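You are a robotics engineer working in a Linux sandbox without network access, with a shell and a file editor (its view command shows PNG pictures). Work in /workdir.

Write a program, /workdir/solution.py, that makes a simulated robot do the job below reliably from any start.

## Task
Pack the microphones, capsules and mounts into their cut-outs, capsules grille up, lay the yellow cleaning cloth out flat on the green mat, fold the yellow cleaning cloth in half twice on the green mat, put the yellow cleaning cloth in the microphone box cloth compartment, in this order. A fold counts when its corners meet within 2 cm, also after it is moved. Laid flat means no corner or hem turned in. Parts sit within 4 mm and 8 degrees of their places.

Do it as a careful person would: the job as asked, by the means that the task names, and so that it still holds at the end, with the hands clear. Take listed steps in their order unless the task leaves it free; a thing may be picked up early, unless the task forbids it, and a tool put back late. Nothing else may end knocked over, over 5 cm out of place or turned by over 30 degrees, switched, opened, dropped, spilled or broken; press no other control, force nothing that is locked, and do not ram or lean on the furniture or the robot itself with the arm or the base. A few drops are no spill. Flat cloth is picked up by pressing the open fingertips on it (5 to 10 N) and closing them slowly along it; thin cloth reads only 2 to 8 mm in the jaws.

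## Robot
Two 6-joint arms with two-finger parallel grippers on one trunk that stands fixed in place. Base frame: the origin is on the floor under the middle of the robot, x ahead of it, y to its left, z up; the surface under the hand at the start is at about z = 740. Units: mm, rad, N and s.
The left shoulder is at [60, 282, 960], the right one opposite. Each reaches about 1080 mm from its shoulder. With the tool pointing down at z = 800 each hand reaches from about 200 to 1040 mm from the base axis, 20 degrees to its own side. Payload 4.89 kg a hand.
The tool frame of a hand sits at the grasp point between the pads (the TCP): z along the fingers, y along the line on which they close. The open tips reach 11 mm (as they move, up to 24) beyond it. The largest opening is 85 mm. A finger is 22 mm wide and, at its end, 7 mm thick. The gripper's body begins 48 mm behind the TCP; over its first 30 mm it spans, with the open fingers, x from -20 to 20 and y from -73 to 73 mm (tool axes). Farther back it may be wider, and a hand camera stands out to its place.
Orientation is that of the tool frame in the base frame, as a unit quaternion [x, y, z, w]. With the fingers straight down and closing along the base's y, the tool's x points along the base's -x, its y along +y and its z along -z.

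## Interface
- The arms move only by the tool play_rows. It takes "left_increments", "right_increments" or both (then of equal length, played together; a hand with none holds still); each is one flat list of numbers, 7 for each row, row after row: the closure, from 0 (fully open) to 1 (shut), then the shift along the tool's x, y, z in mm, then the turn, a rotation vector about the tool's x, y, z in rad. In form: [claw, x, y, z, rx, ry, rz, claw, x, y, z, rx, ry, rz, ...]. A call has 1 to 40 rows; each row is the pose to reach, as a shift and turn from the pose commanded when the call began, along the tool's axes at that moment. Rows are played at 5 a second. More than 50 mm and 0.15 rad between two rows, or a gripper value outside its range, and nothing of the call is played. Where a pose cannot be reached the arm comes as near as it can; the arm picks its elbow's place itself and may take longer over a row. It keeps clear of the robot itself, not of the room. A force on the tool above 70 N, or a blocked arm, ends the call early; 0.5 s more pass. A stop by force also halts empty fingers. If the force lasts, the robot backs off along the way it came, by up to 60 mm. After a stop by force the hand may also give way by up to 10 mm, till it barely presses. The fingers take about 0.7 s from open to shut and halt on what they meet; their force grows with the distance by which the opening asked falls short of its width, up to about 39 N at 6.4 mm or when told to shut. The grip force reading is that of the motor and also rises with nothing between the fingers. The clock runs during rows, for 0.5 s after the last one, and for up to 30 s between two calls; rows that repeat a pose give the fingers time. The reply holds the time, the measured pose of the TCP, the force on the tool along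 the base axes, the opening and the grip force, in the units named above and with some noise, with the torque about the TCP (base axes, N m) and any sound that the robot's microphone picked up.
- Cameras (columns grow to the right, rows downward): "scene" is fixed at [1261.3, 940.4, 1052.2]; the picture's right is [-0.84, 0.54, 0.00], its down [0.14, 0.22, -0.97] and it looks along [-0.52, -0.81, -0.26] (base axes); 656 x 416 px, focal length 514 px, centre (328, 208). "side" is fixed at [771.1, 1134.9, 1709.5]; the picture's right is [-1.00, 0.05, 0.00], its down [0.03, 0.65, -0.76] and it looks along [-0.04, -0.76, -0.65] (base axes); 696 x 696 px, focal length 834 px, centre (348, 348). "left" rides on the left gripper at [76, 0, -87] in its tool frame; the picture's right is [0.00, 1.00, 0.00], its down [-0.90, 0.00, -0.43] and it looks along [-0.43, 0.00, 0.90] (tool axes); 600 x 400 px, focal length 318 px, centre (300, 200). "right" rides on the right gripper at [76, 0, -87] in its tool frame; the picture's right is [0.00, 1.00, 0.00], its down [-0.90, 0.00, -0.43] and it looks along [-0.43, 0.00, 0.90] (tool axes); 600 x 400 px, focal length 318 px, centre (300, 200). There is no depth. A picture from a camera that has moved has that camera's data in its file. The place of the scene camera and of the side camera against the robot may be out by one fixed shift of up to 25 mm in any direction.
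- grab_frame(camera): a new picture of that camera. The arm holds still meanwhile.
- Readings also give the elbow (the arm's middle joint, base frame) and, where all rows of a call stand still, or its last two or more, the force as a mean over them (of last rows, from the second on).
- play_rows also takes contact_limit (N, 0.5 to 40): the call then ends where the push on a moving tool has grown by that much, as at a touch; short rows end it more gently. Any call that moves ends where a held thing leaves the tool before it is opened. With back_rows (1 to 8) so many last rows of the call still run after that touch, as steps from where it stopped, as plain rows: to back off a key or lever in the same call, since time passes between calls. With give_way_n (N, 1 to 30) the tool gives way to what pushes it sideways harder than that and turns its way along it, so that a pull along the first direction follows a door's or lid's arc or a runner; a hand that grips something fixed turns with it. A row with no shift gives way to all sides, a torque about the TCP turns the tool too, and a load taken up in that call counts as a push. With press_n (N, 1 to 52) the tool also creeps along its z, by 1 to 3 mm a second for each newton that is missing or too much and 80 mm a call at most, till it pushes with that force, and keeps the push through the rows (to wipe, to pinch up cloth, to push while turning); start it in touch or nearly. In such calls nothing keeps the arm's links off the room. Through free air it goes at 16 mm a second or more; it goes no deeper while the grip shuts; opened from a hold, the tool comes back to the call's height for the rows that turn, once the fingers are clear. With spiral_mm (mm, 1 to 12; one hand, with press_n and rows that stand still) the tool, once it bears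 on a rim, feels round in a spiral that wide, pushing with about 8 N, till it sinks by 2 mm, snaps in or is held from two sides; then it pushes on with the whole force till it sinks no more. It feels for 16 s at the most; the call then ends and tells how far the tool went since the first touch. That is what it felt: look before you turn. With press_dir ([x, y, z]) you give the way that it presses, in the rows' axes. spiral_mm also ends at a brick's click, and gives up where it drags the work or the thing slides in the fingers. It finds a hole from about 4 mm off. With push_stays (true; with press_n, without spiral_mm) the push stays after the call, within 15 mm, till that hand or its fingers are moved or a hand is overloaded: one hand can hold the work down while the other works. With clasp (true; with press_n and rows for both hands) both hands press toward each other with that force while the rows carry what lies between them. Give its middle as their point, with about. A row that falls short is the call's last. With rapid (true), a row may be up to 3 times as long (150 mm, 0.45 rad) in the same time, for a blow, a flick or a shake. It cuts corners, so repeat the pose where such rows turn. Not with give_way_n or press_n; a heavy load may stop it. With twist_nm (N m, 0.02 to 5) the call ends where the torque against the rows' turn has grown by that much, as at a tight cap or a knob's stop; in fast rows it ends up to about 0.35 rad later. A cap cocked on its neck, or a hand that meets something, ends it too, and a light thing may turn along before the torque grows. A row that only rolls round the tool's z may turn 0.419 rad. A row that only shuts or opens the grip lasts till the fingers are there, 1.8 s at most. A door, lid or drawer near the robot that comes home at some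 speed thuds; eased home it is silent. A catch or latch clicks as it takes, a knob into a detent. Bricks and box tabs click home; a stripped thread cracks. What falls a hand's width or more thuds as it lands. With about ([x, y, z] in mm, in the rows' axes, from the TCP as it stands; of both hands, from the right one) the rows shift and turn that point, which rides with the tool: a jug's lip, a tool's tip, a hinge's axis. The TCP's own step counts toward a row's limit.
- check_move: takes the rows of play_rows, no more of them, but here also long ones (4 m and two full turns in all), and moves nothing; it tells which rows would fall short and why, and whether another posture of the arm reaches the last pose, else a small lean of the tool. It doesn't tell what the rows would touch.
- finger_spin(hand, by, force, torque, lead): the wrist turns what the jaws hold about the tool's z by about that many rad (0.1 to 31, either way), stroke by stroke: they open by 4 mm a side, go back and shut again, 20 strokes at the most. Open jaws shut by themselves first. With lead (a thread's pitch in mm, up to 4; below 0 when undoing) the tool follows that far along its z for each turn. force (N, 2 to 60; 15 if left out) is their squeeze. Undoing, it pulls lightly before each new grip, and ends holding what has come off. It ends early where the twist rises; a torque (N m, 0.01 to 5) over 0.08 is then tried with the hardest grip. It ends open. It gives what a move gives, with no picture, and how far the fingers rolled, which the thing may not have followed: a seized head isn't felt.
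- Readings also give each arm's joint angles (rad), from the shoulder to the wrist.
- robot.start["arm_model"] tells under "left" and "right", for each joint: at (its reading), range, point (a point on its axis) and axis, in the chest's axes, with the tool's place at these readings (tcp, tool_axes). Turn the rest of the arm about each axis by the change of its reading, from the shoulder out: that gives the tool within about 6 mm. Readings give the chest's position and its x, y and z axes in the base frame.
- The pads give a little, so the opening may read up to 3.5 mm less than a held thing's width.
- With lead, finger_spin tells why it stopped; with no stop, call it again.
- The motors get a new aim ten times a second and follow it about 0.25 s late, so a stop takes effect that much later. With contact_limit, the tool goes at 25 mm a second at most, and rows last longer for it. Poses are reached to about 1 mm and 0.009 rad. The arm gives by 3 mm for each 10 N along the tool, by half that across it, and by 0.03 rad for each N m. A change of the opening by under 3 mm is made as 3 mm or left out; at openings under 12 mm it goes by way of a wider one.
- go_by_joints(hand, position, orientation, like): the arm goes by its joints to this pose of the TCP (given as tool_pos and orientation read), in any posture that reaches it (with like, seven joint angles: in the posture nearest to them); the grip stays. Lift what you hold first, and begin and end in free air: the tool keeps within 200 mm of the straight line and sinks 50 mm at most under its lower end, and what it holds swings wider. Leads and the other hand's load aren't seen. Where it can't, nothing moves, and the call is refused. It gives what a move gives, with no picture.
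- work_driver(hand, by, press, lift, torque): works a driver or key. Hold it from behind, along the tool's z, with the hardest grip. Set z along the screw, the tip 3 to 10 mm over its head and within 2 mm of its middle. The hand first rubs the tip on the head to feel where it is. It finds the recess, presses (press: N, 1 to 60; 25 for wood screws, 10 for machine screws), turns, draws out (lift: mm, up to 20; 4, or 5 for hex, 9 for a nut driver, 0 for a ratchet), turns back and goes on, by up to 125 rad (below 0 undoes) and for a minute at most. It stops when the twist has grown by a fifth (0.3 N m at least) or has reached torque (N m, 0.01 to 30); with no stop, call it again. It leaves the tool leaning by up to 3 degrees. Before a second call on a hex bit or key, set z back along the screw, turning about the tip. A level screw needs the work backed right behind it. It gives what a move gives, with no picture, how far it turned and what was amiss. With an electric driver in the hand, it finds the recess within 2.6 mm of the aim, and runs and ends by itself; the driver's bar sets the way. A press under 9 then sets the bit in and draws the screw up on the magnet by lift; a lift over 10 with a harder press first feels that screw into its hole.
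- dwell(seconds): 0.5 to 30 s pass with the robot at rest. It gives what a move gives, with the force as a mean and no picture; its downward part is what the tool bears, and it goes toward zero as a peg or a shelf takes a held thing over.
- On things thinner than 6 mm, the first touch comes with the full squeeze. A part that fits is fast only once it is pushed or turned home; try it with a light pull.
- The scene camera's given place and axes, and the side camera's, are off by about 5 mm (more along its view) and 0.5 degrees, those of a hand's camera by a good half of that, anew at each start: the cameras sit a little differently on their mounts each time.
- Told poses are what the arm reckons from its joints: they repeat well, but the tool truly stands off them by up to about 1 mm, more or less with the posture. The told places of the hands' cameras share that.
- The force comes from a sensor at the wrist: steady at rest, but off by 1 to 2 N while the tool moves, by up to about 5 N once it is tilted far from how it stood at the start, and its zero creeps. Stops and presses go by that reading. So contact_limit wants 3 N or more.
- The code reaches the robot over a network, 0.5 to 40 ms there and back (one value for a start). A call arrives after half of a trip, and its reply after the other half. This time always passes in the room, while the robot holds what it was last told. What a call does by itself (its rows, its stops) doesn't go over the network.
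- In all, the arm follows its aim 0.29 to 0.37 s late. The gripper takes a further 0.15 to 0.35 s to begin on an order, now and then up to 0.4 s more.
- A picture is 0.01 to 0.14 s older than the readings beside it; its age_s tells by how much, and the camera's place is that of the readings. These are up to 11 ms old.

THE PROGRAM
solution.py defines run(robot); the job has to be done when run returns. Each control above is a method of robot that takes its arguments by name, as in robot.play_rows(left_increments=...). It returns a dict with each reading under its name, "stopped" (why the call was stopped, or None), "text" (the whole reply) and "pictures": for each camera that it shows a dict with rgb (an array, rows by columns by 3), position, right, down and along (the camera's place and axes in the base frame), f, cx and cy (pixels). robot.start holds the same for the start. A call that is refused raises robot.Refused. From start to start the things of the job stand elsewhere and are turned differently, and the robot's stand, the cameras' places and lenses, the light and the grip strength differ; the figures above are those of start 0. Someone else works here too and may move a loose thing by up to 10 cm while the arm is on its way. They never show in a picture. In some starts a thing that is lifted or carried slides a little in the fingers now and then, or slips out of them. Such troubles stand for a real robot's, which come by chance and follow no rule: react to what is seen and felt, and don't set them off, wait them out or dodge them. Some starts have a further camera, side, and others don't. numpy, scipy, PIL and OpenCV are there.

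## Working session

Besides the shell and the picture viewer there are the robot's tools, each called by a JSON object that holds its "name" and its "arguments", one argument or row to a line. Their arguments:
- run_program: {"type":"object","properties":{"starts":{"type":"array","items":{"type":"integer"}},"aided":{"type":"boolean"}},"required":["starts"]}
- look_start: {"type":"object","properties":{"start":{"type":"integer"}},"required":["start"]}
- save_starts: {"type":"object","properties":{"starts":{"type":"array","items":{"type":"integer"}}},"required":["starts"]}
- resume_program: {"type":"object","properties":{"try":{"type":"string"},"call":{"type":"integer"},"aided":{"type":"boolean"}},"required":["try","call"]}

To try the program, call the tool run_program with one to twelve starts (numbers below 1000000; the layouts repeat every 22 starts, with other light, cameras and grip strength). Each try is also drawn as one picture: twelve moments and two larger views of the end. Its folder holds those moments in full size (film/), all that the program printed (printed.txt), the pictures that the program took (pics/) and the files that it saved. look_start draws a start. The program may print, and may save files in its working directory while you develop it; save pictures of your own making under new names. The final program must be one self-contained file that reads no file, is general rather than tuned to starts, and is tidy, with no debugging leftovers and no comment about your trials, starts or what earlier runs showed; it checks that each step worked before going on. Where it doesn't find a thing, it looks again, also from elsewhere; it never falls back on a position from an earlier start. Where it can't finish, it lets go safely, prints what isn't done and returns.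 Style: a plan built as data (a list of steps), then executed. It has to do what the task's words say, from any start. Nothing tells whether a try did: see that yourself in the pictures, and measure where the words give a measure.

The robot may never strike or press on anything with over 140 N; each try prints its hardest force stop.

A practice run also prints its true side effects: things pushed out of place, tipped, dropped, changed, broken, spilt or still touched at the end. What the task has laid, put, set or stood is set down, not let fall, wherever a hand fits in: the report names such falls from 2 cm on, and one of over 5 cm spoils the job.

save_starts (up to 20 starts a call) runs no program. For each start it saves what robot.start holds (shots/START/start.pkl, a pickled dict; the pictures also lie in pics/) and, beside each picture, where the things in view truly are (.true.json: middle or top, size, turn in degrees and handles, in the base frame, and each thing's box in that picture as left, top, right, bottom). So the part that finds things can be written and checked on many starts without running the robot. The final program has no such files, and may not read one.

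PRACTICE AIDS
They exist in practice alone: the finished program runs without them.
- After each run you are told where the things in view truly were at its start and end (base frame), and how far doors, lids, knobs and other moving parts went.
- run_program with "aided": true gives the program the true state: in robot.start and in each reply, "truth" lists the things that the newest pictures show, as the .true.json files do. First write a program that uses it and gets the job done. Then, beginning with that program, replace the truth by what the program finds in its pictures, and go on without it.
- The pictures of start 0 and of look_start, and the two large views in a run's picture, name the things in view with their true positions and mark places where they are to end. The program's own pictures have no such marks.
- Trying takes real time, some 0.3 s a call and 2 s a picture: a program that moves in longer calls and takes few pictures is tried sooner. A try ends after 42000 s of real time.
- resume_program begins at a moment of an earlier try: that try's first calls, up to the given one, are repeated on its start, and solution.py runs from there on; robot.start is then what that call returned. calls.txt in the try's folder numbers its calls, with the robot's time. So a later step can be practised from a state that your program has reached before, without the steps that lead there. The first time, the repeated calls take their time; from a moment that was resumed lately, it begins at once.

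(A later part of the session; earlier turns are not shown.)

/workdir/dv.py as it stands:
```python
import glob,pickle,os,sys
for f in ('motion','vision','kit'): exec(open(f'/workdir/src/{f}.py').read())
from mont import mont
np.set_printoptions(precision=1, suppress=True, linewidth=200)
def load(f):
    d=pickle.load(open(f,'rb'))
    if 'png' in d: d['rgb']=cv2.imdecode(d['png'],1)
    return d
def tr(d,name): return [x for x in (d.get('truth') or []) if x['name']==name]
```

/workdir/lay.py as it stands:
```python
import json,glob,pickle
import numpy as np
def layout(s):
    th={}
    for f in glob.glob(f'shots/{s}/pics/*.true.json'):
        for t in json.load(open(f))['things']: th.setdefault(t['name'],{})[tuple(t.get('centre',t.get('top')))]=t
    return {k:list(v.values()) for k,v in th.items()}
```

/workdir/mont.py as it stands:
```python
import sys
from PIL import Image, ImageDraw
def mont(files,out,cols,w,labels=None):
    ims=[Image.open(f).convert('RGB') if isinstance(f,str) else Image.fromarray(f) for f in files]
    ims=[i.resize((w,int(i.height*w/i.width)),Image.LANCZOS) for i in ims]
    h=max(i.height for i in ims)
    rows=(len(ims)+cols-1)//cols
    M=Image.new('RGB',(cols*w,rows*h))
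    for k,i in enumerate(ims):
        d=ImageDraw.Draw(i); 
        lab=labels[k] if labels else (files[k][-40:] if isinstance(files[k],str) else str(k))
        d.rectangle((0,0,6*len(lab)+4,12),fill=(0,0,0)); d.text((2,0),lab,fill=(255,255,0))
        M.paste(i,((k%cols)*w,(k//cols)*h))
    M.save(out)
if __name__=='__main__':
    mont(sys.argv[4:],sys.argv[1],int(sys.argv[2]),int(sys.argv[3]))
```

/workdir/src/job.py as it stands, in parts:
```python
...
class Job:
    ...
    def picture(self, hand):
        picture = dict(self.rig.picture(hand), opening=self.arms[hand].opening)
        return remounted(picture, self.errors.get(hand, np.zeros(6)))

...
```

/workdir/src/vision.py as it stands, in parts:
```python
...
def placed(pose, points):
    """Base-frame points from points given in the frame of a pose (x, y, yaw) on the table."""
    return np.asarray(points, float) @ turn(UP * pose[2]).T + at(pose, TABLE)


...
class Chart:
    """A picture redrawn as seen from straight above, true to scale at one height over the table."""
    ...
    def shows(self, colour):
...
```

```bash
cd /workdir
for d in runs/011*; do echo $d $(grep -E "^(calib|grasp|probe|put|lost|early)" $d/log.txt | awk '/^calib/{printf "C "} /^grasp/{printf "| %s%s ",substr($2,1,2),substr($3,1,1)} /^probe/{printf "(%s,%s)",$2,$3} /^(put|lost|early)/{printf " %s ",$1}'); done; grep -h -E "^probe" runs/011_start{30,35}/log.txt | cut -c1-80 | head -24; for s in 10 27 41; do grep -E "^(seated|track)" runs/011_start$s/log.txt | tail -7 | tr '\n' ';'; echo; done; grep -h seated runs/011*/log.txt | awk '{k=$2; n[k]++; s[k]=s[k]" "$(NF-1)"/"$NF} END{for(k in n) print k, s[k]}' | cut -c1-500; grep -h ^track runs/011*/log.txt | awk '{print $NF}' | sort -n | head -8 | tr '\n' ' '
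```

```text
runs/011_start10 C | mil (0,0)| mil (0,0)| mol (0,0)(1,0)(-1,0)| mol (0,0)(1,0)(-1,0)| cal (0,0)(1,0)| cal (0,0)(1,0)(-1,0)(0,1)(0,-1)
runs/011_start23 C | mil (0,0)| mil (0,0)| mol (0,0)(1,0)(-1,0)(0,1)(0,-1)| mol (0,0)| cal (0,0)(1,0)(-1,0)(0,1)(0,-1)| cal (0,0)
runs/011_start25 C | mil (0,0)| mil (0,0)| mol (0,0)| mol (0,0)| cal (0,0)| cal (0,0)
runs/011_start27 C | mil (0,0)| mil (0,0)| mol (0,0)(1,0)(-1,0)| mol (0,0)(1,0)| cal (0,0)| cal (0,0)
runs/011_start30 C | mil (0,0)C | mir (0,0)| mol (0,0)(1,0)(-1,0)(0,1)(0,-1)| mol (0,0)| cal (0,0)| car (0,0)(1,0)(-1,0)
runs/011_start33 C | mil (0,0)| mil (0,0)| mol (0,0)(1,0)(-1,0)(0,1)(0,-1)(1,1)(-1,-1)(1,-1)(-1,1)(2,0)(-2,0)| mol (0,0)(1,0)(-1,0)| cal (0,0)| cal (0,0)
runs/011_start35 C | mil (0,0)| mil (0,0)| mol (0,0)(1,0)(-1,0)(0,1)(0,-1)| mol (0,0)(1,0)(-1,0)(0,1)(0,-1)(1,1)(-1,-1)(1,-1)| cal (0,0)| cal (0,0)
runs/011_start38 C | mil (0,0)| mil put | mil (0,0)(1,0)| mol (0,0)| mol (0,0)| cal (0,0)| cal (0,0)(1,0)(-1,0)(0,1)(0,-1)
runs/011_start41 C | mil (0,0)(1,0)(-1,0)| mil (0,0)| mol (0,0)(1,0)| mol (0,0)(1,0)| cal (0,0)| cal (0,0)
runs/011_start42 C C | mir (0,0)| mil (0,0)| mor (0,0)| mor (0,0)| car (0,0)| cal (0,0)
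probe 0 0 [0.2 0.3 2. ] [-0.01, -0.07, 0.02]
probe 0 0 [-0.   0.4  2.7] [0.08, 0.07, -0.01]
probe 0 0 [ 0.1  0.2 10.1] [0.02, -0.06, 0.0]
probe 1 0 [-1.1  0.9  9.9] [-0.01, 0.0, -0.03]
probe -1 0 [ 1.2 -0.3 10. ] [-0.04, -0.02, -0.01]
probe 0 1 [ 0.2  0.1 10.2] [0.06, 0.01, -0.02]
probe 0 -1 [-0.5 -0.4 -0. ] [0.0, 0.0, 0.01]
probe 0 0 [-0.6 -0.5  0.1] [0.01, 0.02, 0.01]
probe 0 0 [-0.3  0.5 -0.1] [0.03, 0.04, 0.0]
probe 0 0 [-0.3 -0.  10.1] [0.1, 0.0, 0.0]
probe 1 0 [-0.4  0.2 10. ] [0.11, -0.09, 0.0]
probe -1 0 [ 0.3 -0.   0.1] [0.07, -0.08, 0.0]
probe 0 0 [0.3 0.5 2.6] [0.04, 0.08, 0.01]
probe 0 0 [ 0.2 -0.2  2.5] [0.02, -0.03, 0.0]
probe 0 0 [ 0.3 -0.2 10.2] [-0.03, -0.01, 0.02]
probe 1 0 [-0.5  1.1 10. ] [0.04, -0.05, 0.02]
probe -1 0 [-0.1 -1.3 10. ] [0.0, 0.01, 0.01]
probe 0 1 [ 0.4  0.6 10.1] [0.08, -0.01, 0.01]
probe 0 -1 [ 0.2 -0.2  0.2] [0.03, 0.02, 0.01]
probe 0 0 [-0.  -0.4 10. ] [0.05, 0.07, 0.02]
probe 1 0 [-0.8  0.7 10. ] [0.07, 0.02, -0.01]
probe -1 0 [ 0.4 -0.4 10. ] [0.06, -0.07, 0.01]
probe 0 1 [ 0.6  0.6 10.4] [-0.01, 0.04, 0.0]
probe 0 -1 [-0.5 -0.3  9.9] [-0.06, 0.03, 0.0]
track [-0.2  0.1] 0.03 0.59;seated? microphone 0 [0.1 0. ] 0.5 3.97;seated? microphone 1 [-0.7 -0.1] 1.0 3.39;seated? capsule 0 [-0.3  0.1] 1.0 2.32;seated? capsule 1 [0.1 0.7] 1.0 2.09;seated? mount 0 [-0.2  0.3] 1.0 1.93;seated? mount 1 [-0.  -0.1] 0.94 1.33;
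track [ 0.2 -0.4] -0.03 0.4;seated? microphone 0 [0. 0.] 0.5 3.06;seated? microphone 1 [ 0.5 -0.2] 0.67 3.24;seated? capsule 0 [ 0.7 -0.6] 1.0 3.21;seated? capsule 1 [-0.3 -0.1] 1.0 3.23;seated? mount 0 [0. 0.] 0.0 0.89;seated? mount 1 [0. 0.] 0.0 1.05;
track [ 0.1 -0.1] -0.08 0.55;seated? microphone 0 [ 0.2 -0.6] 1.0 2.67;seated? microphone 1 [-0.2  0.4] 1.0 2.3;seated? capsule 0 [-0.3  0.8] 1.0 2.94;seated? capsule 1 [-0.3  0.3] 1.0 2.95;seated? mount 0 [0. 0.] 0.0 0.31;seated? mount 1 [-0.4  0.4] 0.81 3.08;
capsule  1.0/2.15 1.0/2.23 1.0/2.32 1.0/2.09 1.0/3.1 1.0/2.31 1.0/2.34 1.0/2.99 1.0/2.36 1.0/1.95 1.0/2.03 1.0/2.8 1.0/2.65 1.0/2.41 1.0/3.21 1.0/3.23 1.0/2.39 1.0/2.7 1.0/2.27 1.0/2.89 1.0/2.14 1.0/2.58 1.0/3.51 1.0/3.23 1.0/2.6 1.0/2.6 1.0/3.41 1.0/2.88 1.0/2.34 1.0/2.56 1.0/3.48 1.0/2.69 1.0/2.22 1.0/2.43 1.0/2.94 1.0/2.95 1.0/2.35 1.0/2.29 1.0/2.64 1.0/2.27
microphone  0.67/3.04 0.83/3.42 0.5/3.97 1.0/3.39 0.75/3.36 0.75/3.71 1.0/3.78 0.83/4.15 0.67/3.44 0.75/3.04 1.0/2.85 0.75/3.63 1.0/2.66 0.75/2.43 0.5/3.06 0.67/3.24 0.83/3.64 0.75/3.23 0.83/3.0 0.83/3.52 0.5/2.78 0.75/2.74 0.75/2.77 0.67/2.97 0.75/2.68 1.0/3.0 0.83/3.72 1.0/3.32 1.0/3.04 0.83/2.97 0.75/3.74 1.0/3.62 1.0/3.43 0.75/2.39 0.75/2.4 1.0/2.67 1.0/2.3 0.83/3.12 0.92/3.59 1.0/3.54 1.0/3.14
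mount  1.0/3.03 0.94/3.18 1.0/1.93 0.94/1.33 0.88/2.54 0.88/2.35 0.81/2.52 0.88/2.9 0.94/2.47 1.0/2.41 0.69/2.41 0.94/2.72 0.81/4.01 0.75/3.68 0.0/0.89 0.0/1.05 1.0/2.61 0.88/2.41 0.81/2.46 0.88/2.7 1.0/2.85 1.0/3.31 0.88/4.72 0.75/4.43 1.0/2.26 1.0/2.41 1.0/3.79 0.81/3.11 1.0/2.03 1.0/2.17 1.0/4.21 0.88/2.78 1.0/2.77 1.0/2.69 0.0/0.31 0.81/3.08 1.0/2.31 1.0/2.57 0.88/2.56 1.0/1.52
0.33 0.4 0.46 0.46 0.5 0.52 0.52 0.55 
```

```bash
cd /workdir && cat > t4.py <<'E'
from dv import *
ims=[]
for r in ('011_start10','010_start15','010_start14'):
    F=sorted(glob.glob(f'runs/{r}/p[0-9]*.pkl')); p=load(F[0]); m=tr(p,'green mat')[0]
    pose=np.r_[m['top'][:2],np.radians(m['yaw']+180)]; pose[:2]=placed(pose,[-200,0,0])[:2]
    c=Chart(p,pose,700,0,2.5); im=(c.rgb*c.seen[...,None]).astype(np.uint8)
    for k in range(0,561,40): im[k,::4]=255; im[::4,k]=255
    ims.append(im[::-1].copy())
    lab=np.zeros_like(im); lab[c.shows('wood')]=(200,150,100); lab[c.shows('green')]=(0,200,0); lab[c.shows('yellow')]=(255,255,0); lab[c.shows('blue')]=(0,0,255)
    ims.append(lab[::-1].copy())
mont(ims[0::2]+ims[1::2],'v/a.jpg',3,560)
E
python3 t4.py
```

```text
(no output)
```

View /workdir/v/a.jpg

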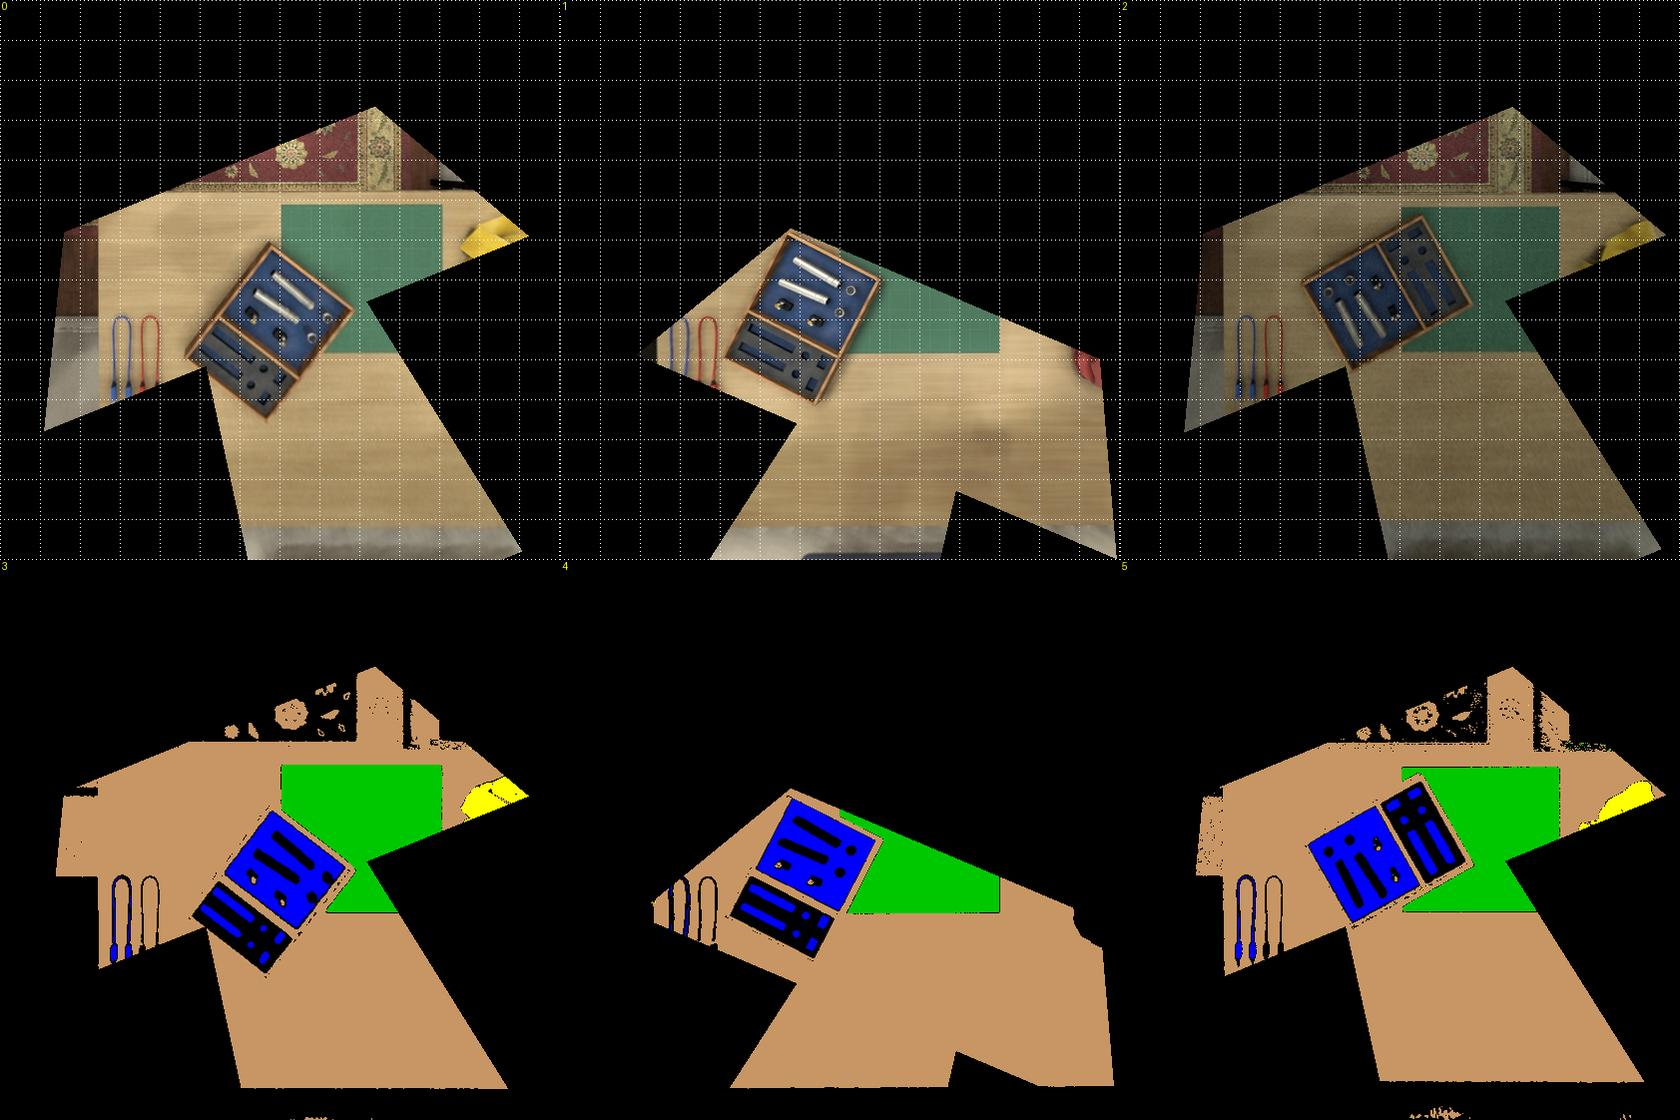

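```bash
cd /workdir && wc -l src/*.py && cat src/motion.py
```

```text
  109 src/base.py
   32 src/dev.py
  271 src/job.py
  151 src/kit.py
  208 src/motion.py
  172 src/vision.py
  943 total
from collections import namedtuple

import cv2
import numpy as np
from scipy import ndimage, optimize
from scipy.spatial.transform import Rotation

HANDS = ("left", "right")
UP = np.array([0.0, 0.0, 1.0])
TIP = 24.0            # the shut fingertips end this far beyond the TCP
FULL_OPEN = 85.0
TABLE = 740.0


def unit(v):
    return np.asarray(v, float) / max(np.linalg.norm(v), 1e-9)


def heading(angle):
    return np.array([np.cos(angle), np.sin(angle), 0.0])


def angle_of(v):
    return float(np.arctan2(v[1], v[0]))


def wrap(angle, period=2 * np.pi):
    return (angle + period / 2) % period - period / 2


def at(point, z):
    return np.array([point[0], point[1], z], float)


def turn(vector):
    return Rotation.from_rotvec(vector).as_matrix()


def tool_down(yaw, lean=0.0):
    """Tool axes with the camera looking toward `yaw`, the fingers leaning that way by `lean`."""
    return turn(UP * yaw) @ turn([0.0, -lean, 0.0]) @ np.diag([-1.0, 1.0, -1.0])


class Arm:
    """Geometry of one arm and the pose and opening that it was last told."""
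    LONGEST, SHORTEST, ROLL = 806.0, 170.0, 2.9

    def __init__(self, name, start):
        self.name = name
        points = np.array(start["arm_model"][name]["point"], float)
        self.base = points[0] + np.array(start["chest position"], float)
        self.offset = 135.0 * np.sign(points[0][1])
        self.opening = FULL_OPEN
        self.sync(start)

    def sync(self, reply):
        self.axes = Rotation.from_quat(reply[self.name + "_orientation"]).as_matrix()
        self.tip = np.array(reply[self.name + "_tool_pos"], float) + TIP * self.axes[:, 2]

    def bearing(self, point):
        return angle_of(point - self.base)

    def posture(self, tip, axes):
        """Distance from the shoulder to the wrist, and the roll of the last joint."""
        wrist = tip - (242.0 + TIP) * axes[:, 2] - self.base
        radius = max(np.hypot(wrist[0], wrist[1]), abs(self.offset))
        ahead = heading(angle_of(wrist) + np.arcsin(self.offset / radius))
        link = unit(np.cross(axes[:, 2], np.cross(UP, ahead)))
        wrist = wrist - 100.0 * link
        roll = np.arctan2(link @ axes[:, 1] * -1.0, -link @ axes[:, 0])
        span = np.hypot(wrist @ ahead, wrist[2])
        return (span if wrist @ ahead > 0 else 0.0), roll

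    def reaches(self, tip, axes, margin=0.0):
        span, roll = self.posture(tip, axes)
        return self.SHORTEST + margin <= span <= self.LONGEST - margin and abs(roll) <= self.ROLL

    def stretched(self, tip, axes):
        """The axes, leaned along the arm by as little as brings the tip within reach."""
        span = self.posture(tip, axes)[0]
        if self.SHORTEST <= span <= self.LONGEST:
            return axes
        hinge = np.cross(heading(self.bearing(tip)), UP) * (1.0 if span > self.LONGEST else -1.0)
        best, least = axes, np.inf
        for lean in np.arange(0.01, 1.0, 0.01):
            leaned = turn(hinge * lean) @ axes
            if leaned[2, 2] > -0.55:
                break
            span = self.posture(tip, leaned)[0]
            miss = max(span - self.LONGEST, self.SHORTEST - span)
            if miss < least:
                best, least = leaned, miss
            if miss <= 0:
                break
        return best

    def upright(self, tips, yaw, most=0.62):
        """The least lean about the closing line that reaches all the tips, or None."""
        for size in np.arange(0.0, most + 1e-6, 0.04):
            for lean in (size, -size):
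                if all(self.reaches(tip, tool_down(yaw, lean), 3.0) for tip in tips):
                    return lean
        return None

    def between(self, first, second, share):
        """A pose part of the way; the roll goes the way round that the last joint allows."""
        parts = []
        for tip, axes in (first, second):
            hinge = np.cross(-UP, axes[:, 2])
            lean = unit(hinge) * np.arccos(np.clip(-axes[2, 2], -1.0, 1.0))
            yaw = angle_of(-(turn(-lean) @ axes)[:, 0])
            free = self.bearing(tip) + wrap(self.posture(tip, axes)[1])
            parts.append(np.r_[tip, lean, free + wrap(yaw - free)])
        mix = parts[0] + share * (parts[1] - parts[0])
        return mix[:3], turn(mix[3:6]) @ tool_down(mix[6])


class Halt(Exception):
    """A step cannot go on."""


class Rig:
    """Moves the fingertips of one or both hands through waypoints in the base frame."""

    def __init__(self, robot):
        self.robot = robot
        self.reply = robot.start
        self.arms = {name: Arm(name, robot.start) for name in HANDS}
        for name, arm in self.arms.items():
            if self.read(name, "opening") < FULL_OPEN - 3:
                arm.opening = max(0.0, self.read(name, "opening") - 8.0 * (self.read(name, "grip_force") > 4))

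    def read(self, hand, what):
        return self.reply[f"{hand}_{what}"]

    def rows(self, ways, step):
        """Rows (tip, axes, opening) for each hand; the hands pass their waypoints together."""
        last = {hand: (self.arms[hand].tip, self.arms[hand].axes, self.arms[hand].opening) for hand in ways}
        rows = {hand: [] for hand in ways}
        for index in range(max(map(len, ways.values()))):
            goal = {}
            for hand, way in ways.items():
                given = tuple(way[min(index, len(way) - 1)]) + (None, None)
                goal[hand] = tuple(old if new is None else new for old, new in zip(last[hand], given))
            count = max(1, *(int(np.ceil(np.linalg.norm(goal[h][0] - last[h][0]) / step - 1e-6)) for h in ways))
            while True:
                legs = {hand: self.leg(hand, last[hand], goal[hand], count) for hand in ways}
                excess = max(self.excess([(rows[h] or [last[h]])[-1]] + legs[h]) for h in ways)
                if excess <= 1.0:
                    break
                if count > 200:
                    raise Halt("no smooth way to the next pose")
                count = max(count + 1, int(np.ceil(count * min(excess, 2.0))))
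            for hand in ways:
                rows[hand] += legs[hand]
            last = goal
        return rows

    def leg(self, hand, first, second, count):
        arm, leg = self.arms[hand], []
        for share in np.arange(1, count + 1) / count:
            tip, axes = arm.between(first[:2], second[:2], share)
            leg.append((tip, arm.stretched(tip, axes), first[2] + share * (second[2] - first[2])))
        return leg

    @staticmethod
    def excess(rows):
        """The largest step between rows, as a share of what the robot allows."""
        worst = 0.0
        for (tip0, axes0, _), (tip1, axes1, _) in zip(rows, rows[1:]):
            shift = np.linalg.norm(tip1 - tip0 - TIP * (axes1[:, 2] - axes0[:, 2]))
            worst = max(worst, shift / 49.0, Rotation.from_matrix(axes0.T @ axes1).magnitude() / 0.147)
        return worst

    def play(self, rows, **options):
        """Plays the rows and returns why they were stopped, or None."""
        for first in range(0, max(map(len, rows.values())), 40):
            increments = {}
            for hand, own in rows.items():
                arm, flat = self.arms[hand], []
                for tip, axes, opening in own[first:first + 40]:
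                    flat.append(np.clip(1.0 - opening / FULL_OPEN, 0.0, 1.0))
                    flat.extend(arm.axes.T @ (tip - arm.tip - TIP * (axes[:, 2] - arm.axes[:, 2])))
                    flat.extend(Rotation.from_matrix(arm.axes.T @ axes).as_rotvec())
                increments[hand + "_increments"] = [float(value) for value in flat]
            self.reply = self.robot.play_rows(**increments, **options)
            stopped = self.reply["stopped"]
            for hand, own in rows.items():
                arm = self.arms[hand]
                arm.tip, arm.axes, arm.opening = own[first:first + 40][-1]
                miss = np.linalg.norm(arm.tip - TIP * arm.axes[:, 2] - self.read(hand, "tool_pos"))
                if miss > 15.0 and not stopped:
                    stopped = f"the {hand} hand fell short"
            if stopped or "press_n" in options:
                for hand in rows:
                    self.arms[hand].sync(self.reply)
            if stopped:
                return stopped
        return None

    def move(self, step=45.0, hold=0, options=None, **ways):
        """ways: for each hand a list of (tip, axes, opening); None keeps what was before."""
        rows = self.rows(ways, step)
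        stopped = self.play({hand: own + own[-1:] * hold for hand, own in rows.items()}, **(options or {}))
        return stopped

    def picture(self, camera):
        return self.robot.grab_frame(camera=camera)["pictures"][camera]
```

```bash
cd /workdir && cat src/vision.py && cat src/dev.py && cat mk.sh
```

```text
# ---------------------------------------------------------------- pictures

def project(picture, points):
    """Pixels at which the picture shows these points."""
    rel = np.asarray(points, float) - picture["position"]
    depth = np.maximum(rel @ picture["along"], 1e-3)
    return np.stack([picture["cx"] + picture["f"] * (rel @ picture["right"]) / depth,
                     picture["cy"] + picture["f"] * (rel @ picture["down"]) / depth], -1) - 0.5


def rays(picture, pixels):
    pixels = np.asarray(pixels, float) + 0.5
    return (picture["along"] + (pixels[..., :1] - picture["cx"]) / picture["f"] * picture["right"]
            + (pixels[..., 1:] - picture["cy"]) / picture["f"] * picture["down"])


def on_level(picture, pixels, z):
    """Where the rays through these pixels meet the level z."""
    ray = rays(picture, pixels)
    return picture["position"] + ray * ((z - picture["position"][2]) / np.minimum(ray[..., 2:], -1e-3))


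def remounted(picture, error):
    """The picture with its camera shifted and turned by this error of its mount."""
    axes = np.c_[picture["right"], picture["down"], picture["along"]]
    right, down, along = (axes @ turn(error[3:])).T
    return dict(picture, position=picture["position"] + axes @ error[:3], right=right, down=down, along=along)


def sample(image, pixels):
    pixels = np.asarray(pixels, np.float32)
    return cv2.remap(image, pixels[..., 0], pixels[..., 1], cv2.INTER_LINEAR, borderMode=cv2.BORDER_REPLICATE)


def in_sight(picture, pixels, border=2.0):
    """Which of these pixels lie in the picture and are not hidden by the fingers."""
    height, width = picture["rgb"].shape[:2]
    column, row = pixels[..., 0], pixels[..., 1]
    inside = (column > border) & (column < width - 1 - border) & (row > border) & (row < height - 1 - border)
    side, down = (column - picture["cx"]) / picture["f"], (row - picture["cy"]) / picture["f"]
    if picture.get("opening", FULL_OPEN) < FULL_OPEN:
        return inside & (down < 0.04)
    return inside & ((down < 0.125) | (abs(side) < 0.31))


def placed(pose, points):
    """Base-frame points from points given in the frame of a pose (x, y, yaw) on the table."""
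    return np.asarray(points, float) @ turn(UP * pose[2]).T + at(pose, TABLE)


def within(pose, points):
    return (np.asarray(points, float) - at(pose, TABLE)) @ turn(UP * pose[2])


class Chart:
    """A picture redrawn as seen from straight above, true to scale at one height over the table."""

    def __init__(self, picture, pose, half, height=0.0, scale=2.0):
        self.pose, self.half, self.height, self.scale = pose, half, height, scale
        count = int(round(2 * half / scale)) + 1
        self.points = self.point(np.dstack(np.meshgrid(np.arange(count), np.arange(count))))
        pixels = project(picture, self.points)
        self.seen = in_sight(picture, pixels)
        self.rgb = sample(picture["rgb"].astype(np.float32), pixels)
        self.hue = self.rgb / (self.rgb.sum(2, keepdims=True) + 10.0)

    def point(self, cells):
        flat = np.asarray(cells, float) * self.scale - self.half
        return placed(self.pose, np.concatenate([flat, np.full_like(flat[..., :1], self.height)], -1))

    def cell(self, points):
        return (within(self.pose, points)[..., :2] + self.half) / self.scale

    def shows(self, colour):
        red, green, blue = np.moveaxis(self.hue, 2, 0)
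        return self.seen & {
            "blue": (blue - red > 0.09) & (blue - green > 0.03),
            "green": (green - red > 0.05) & (green - blue > 0.04),
            "yellow": (green - blue > 0.19) & (red > green),
            "wood": (red - blue > 0.09) & (green - blue > 0.025) & (green - blue < 0.17) & (red - green < 0.17),
            "grey": (abs(red - blue) < 0.08) & (abs(green - (red + blue) / 2) < 0.03),
        }[colour]


def blobs(mask, least):
    """The connected parts of the mask with at least so many cells, largest first."""
    labels, _ = ndimage.label(mask)
    sizes = np.bincount(labels.ravel())[1:]
    return [labels == index + 1 for index in np.argsort(-sizes) if sizes[index] >= least]


# ---------------------------------------------------------------- outlines

SHADES = {"red": (1, 0, 0), "less red": (-1, 0, 0), "blue": (0, 0, 1), "warm": (0.5, 0, -0.5), "cool": (-0.7, 0, 0.7)}


def side(start, end, count, heights, shade):
    """Points of a straight edge with the outside to its right.

    Each is (x, y, normal x, normal y, height seen from outside, height seen from inside, shade),
    where the shade is the mix of colours that is stronger on the outside.
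    """
    normal = np.cross(unit(at(np.subtract(end, start), 0)), UP)[:2]
    return [(*point, *normal, *heights, *SHADES[shade]) for point in np.linspace(start, end, count)]


def rectangle(middle, half, inset, spacing, heights, shade):
    points = []
    for quarter in range(4):
        out, along = heading(quarter * np.pi / 2)[:2], heading((quarter + 1) * np.pi / 2)[:2]
        reach = abs(along) @ half - inset
        centre = np.add(middle, out * (abs(out) @ half))
        count = int(np.clip(2 * reach / spacing, 5, 12))
        points += side(centre - along * reach, centre + along * reach, count, heights, shade)
    return points


def circle(middle, radius, heights, shade, sense=1.0):
    normals = [heading(angle)[:2] for angle in np.arange(16) * np.pi / 8]
    return [(*(middle + radius * n), *(sense * n), *heights, *SHADES[shade]) for n in normals]


def find_edges(picture, outline, pose, reach):
    """For each point of the outline, the strongest fitting edge within `reach` pixels."""
    normals = np.c_[outline[:, 2:4], np.zeros(len(outline))]
    outside = ((within(pose, picture["position"])[:2] - outline[:, :2]) * outline[:, 2:4]).sum(1) > 0
    points = np.c_[outline[:, :2], np.where(outside, outline[:, 4], outline[:, 5])]
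    pixels = project(picture, placed(pose, points))
    along = project(picture, placed(pose, points + np.cross(UP, normals))) - pixels
    along /= np.linalg.norm(along, axis=1, keepdims=True)
    across = along[:, ::-1] * [-1, 1]
    across *= np.sign(((project(picture, placed(pose, points + normals)) - pixels) * across).sum(1))[:, None]
    offsets = np.arange(-reach - 1, reach + 1.01, 0.5)
    line = pixels[:, None] + offsets[:, None] * across[:, None]
    rgb = picture["rgb"].astype(np.float32)
    colours = sum(sample(rgb, line + shift * along[:, None]) for shift in (-1.5, 0, 1.5)) / 3
    profile = (colours * outline[:, None, 6:]).sum(2)
    rise = profile[:, 2:] - profile[:, :-2]
    peak = np.clip(rise.argmax(1), 1, rise.shape[1] - 2)
    before, top, after = (rise[np.arange(len(peak)), peak + shift] for shift in (-1, 0, 1))
    offset = offsets[peak + 1] + 0.25 * (before - after) / np.minimum(before - 2 * top + after, -1e-6)
    visible = in_sight(picture, pixels, reach + 3)
    found = visible & (top >= np.maximum(np.maximum(before, after), 0.045 * colours.mean((1, 2)) + 0.5))
    return points[found], (pixels + offset[:, None] * across)[found], across[found], visible.sum()


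def tamed(misses):
    """Residuals in which the outliers count for little."""
    return np.sign(misses) * np.sqrt(np.log1p(misses ** 2))


def fit_outline(pictures, outline, pose, reaches=(6, 3, 2), calibrate=False):
    """Pose of an outline that suits the pictures, the share of it confirmed, and the camera's error."""
    spread = np.array([20, 20, 0.3] + [2.0, 2.0, 4.0, 0.003, 0.003, 0.003] * calibrate)
    guess = np.r_[pose[:3], np.zeros(6 * calibrate)]
    value = guess

    def views(value):
        return [remounted(picture, value[3:]) for picture in pictures] if calibrate else pictures

    def misses(value, edges):
        return np.concatenate([((project(view, placed(value, points)) - pixels) * across).sum(1)
                               for view, (points, pixels, across, _) in zip(views(value), edges)])

    for reach in reaches:
        edges = [find_edges(view, outline, value, reach) for view in views(value)]
        value = optimize.least_squares(lambda v: np.r_[tamed(misses(v, edges) / (0.2 * reach)), (v - guess) / spread],
                                       value, x_scale=spread).x
    share = (abs(misses(value, edges)) < 1.0).sum() / max(sum(edge[3] for edge in edges), 12)
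    return value[:3], share, value[3:]


import pickle, time, io
np.set_printoptions(precision=1, suppress=True, linewidth=200)
_T0 = time.time()
_LOG = open("log.txt", "w")
def log(*a):
    print(*a, file=_LOG, flush=True)
class DevRobot:
    def __init__(s, robot):
        s.r = robot; s.start = dict(robot.start); s.start.setdefault('arm_model', {'left': {'point': [[60, 420, 0]]}, 'right': {'point': [[60, -420, 0]]}}); s.Refused = robot.Refused; s.n = 0; s.truth = robot.start.get("truth"); s.t = 0; s.last = robot.start; s.calls = 0
    def __getattr__(s, name):
        f = getattr(s.r, name)
        def g(**kw):
            r = f(**kw); s.calls += 1
            if r.get("truth"): s.truth = r["truth"]
            if "time" in r:
                s.t = r["time"]; s.last = r
                hs = [h for h in HANDS if h + "_increments" in kw]
                log(f"  #{s.calls} t={s.t} n={max([len(kw[h+'_increments'])//7 for h in hs] or [0])}", *[f"{h[0]} {r[h+'_tool_pos']} F{r[h+'_force']} o{r[h+'_opening']} g{r[h+'_grip_force']}" for h in hs], *([r["stopped"][:150]] if r["stopped"] else []), *[f"{k}: {v}" for k, v in r.items() if "sound" in k or "short" in k or "heard" in k])
            if name == "grab_frame":
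                s.n += 1
                p = r["pictures"][kw["camera"]]
                d = {k: v for k, v in p.items() if k != "rgb"}
                d.update(png=cv2.imencode(".png", p["rgb"])[1], truth=r.get("truth"), reading={k: v for k, v in s.last.items() if k not in ("pictures", "text", "truth")}, call=s.calls)
                pickle.dump(d, open(f"p{s.n:03d}_{kw['camera']}.pkl", "wb"))
                c = s.thing("yellow cleaning cloth")
                log(f"  #{s.calls} pic p{s.n:03d} {kw['camera']}", *([np.array(c[0]["own_corners"]).astype(int).tolist(), c[0]["lies_open"], c[0]["top_z"]] if c and r.get("truth") else []))
            return r
        return g
    def thing(s, name):
        return [x for x in (s.truth or []) if x["name"] == name]
#!/bin/sh
cd /workdir; cat src/motion.py src/vision.py src/kit.py $(ls src/cloth.py 2>/dev/null) src/job.py src/dev.py "$@" > solution.py
```

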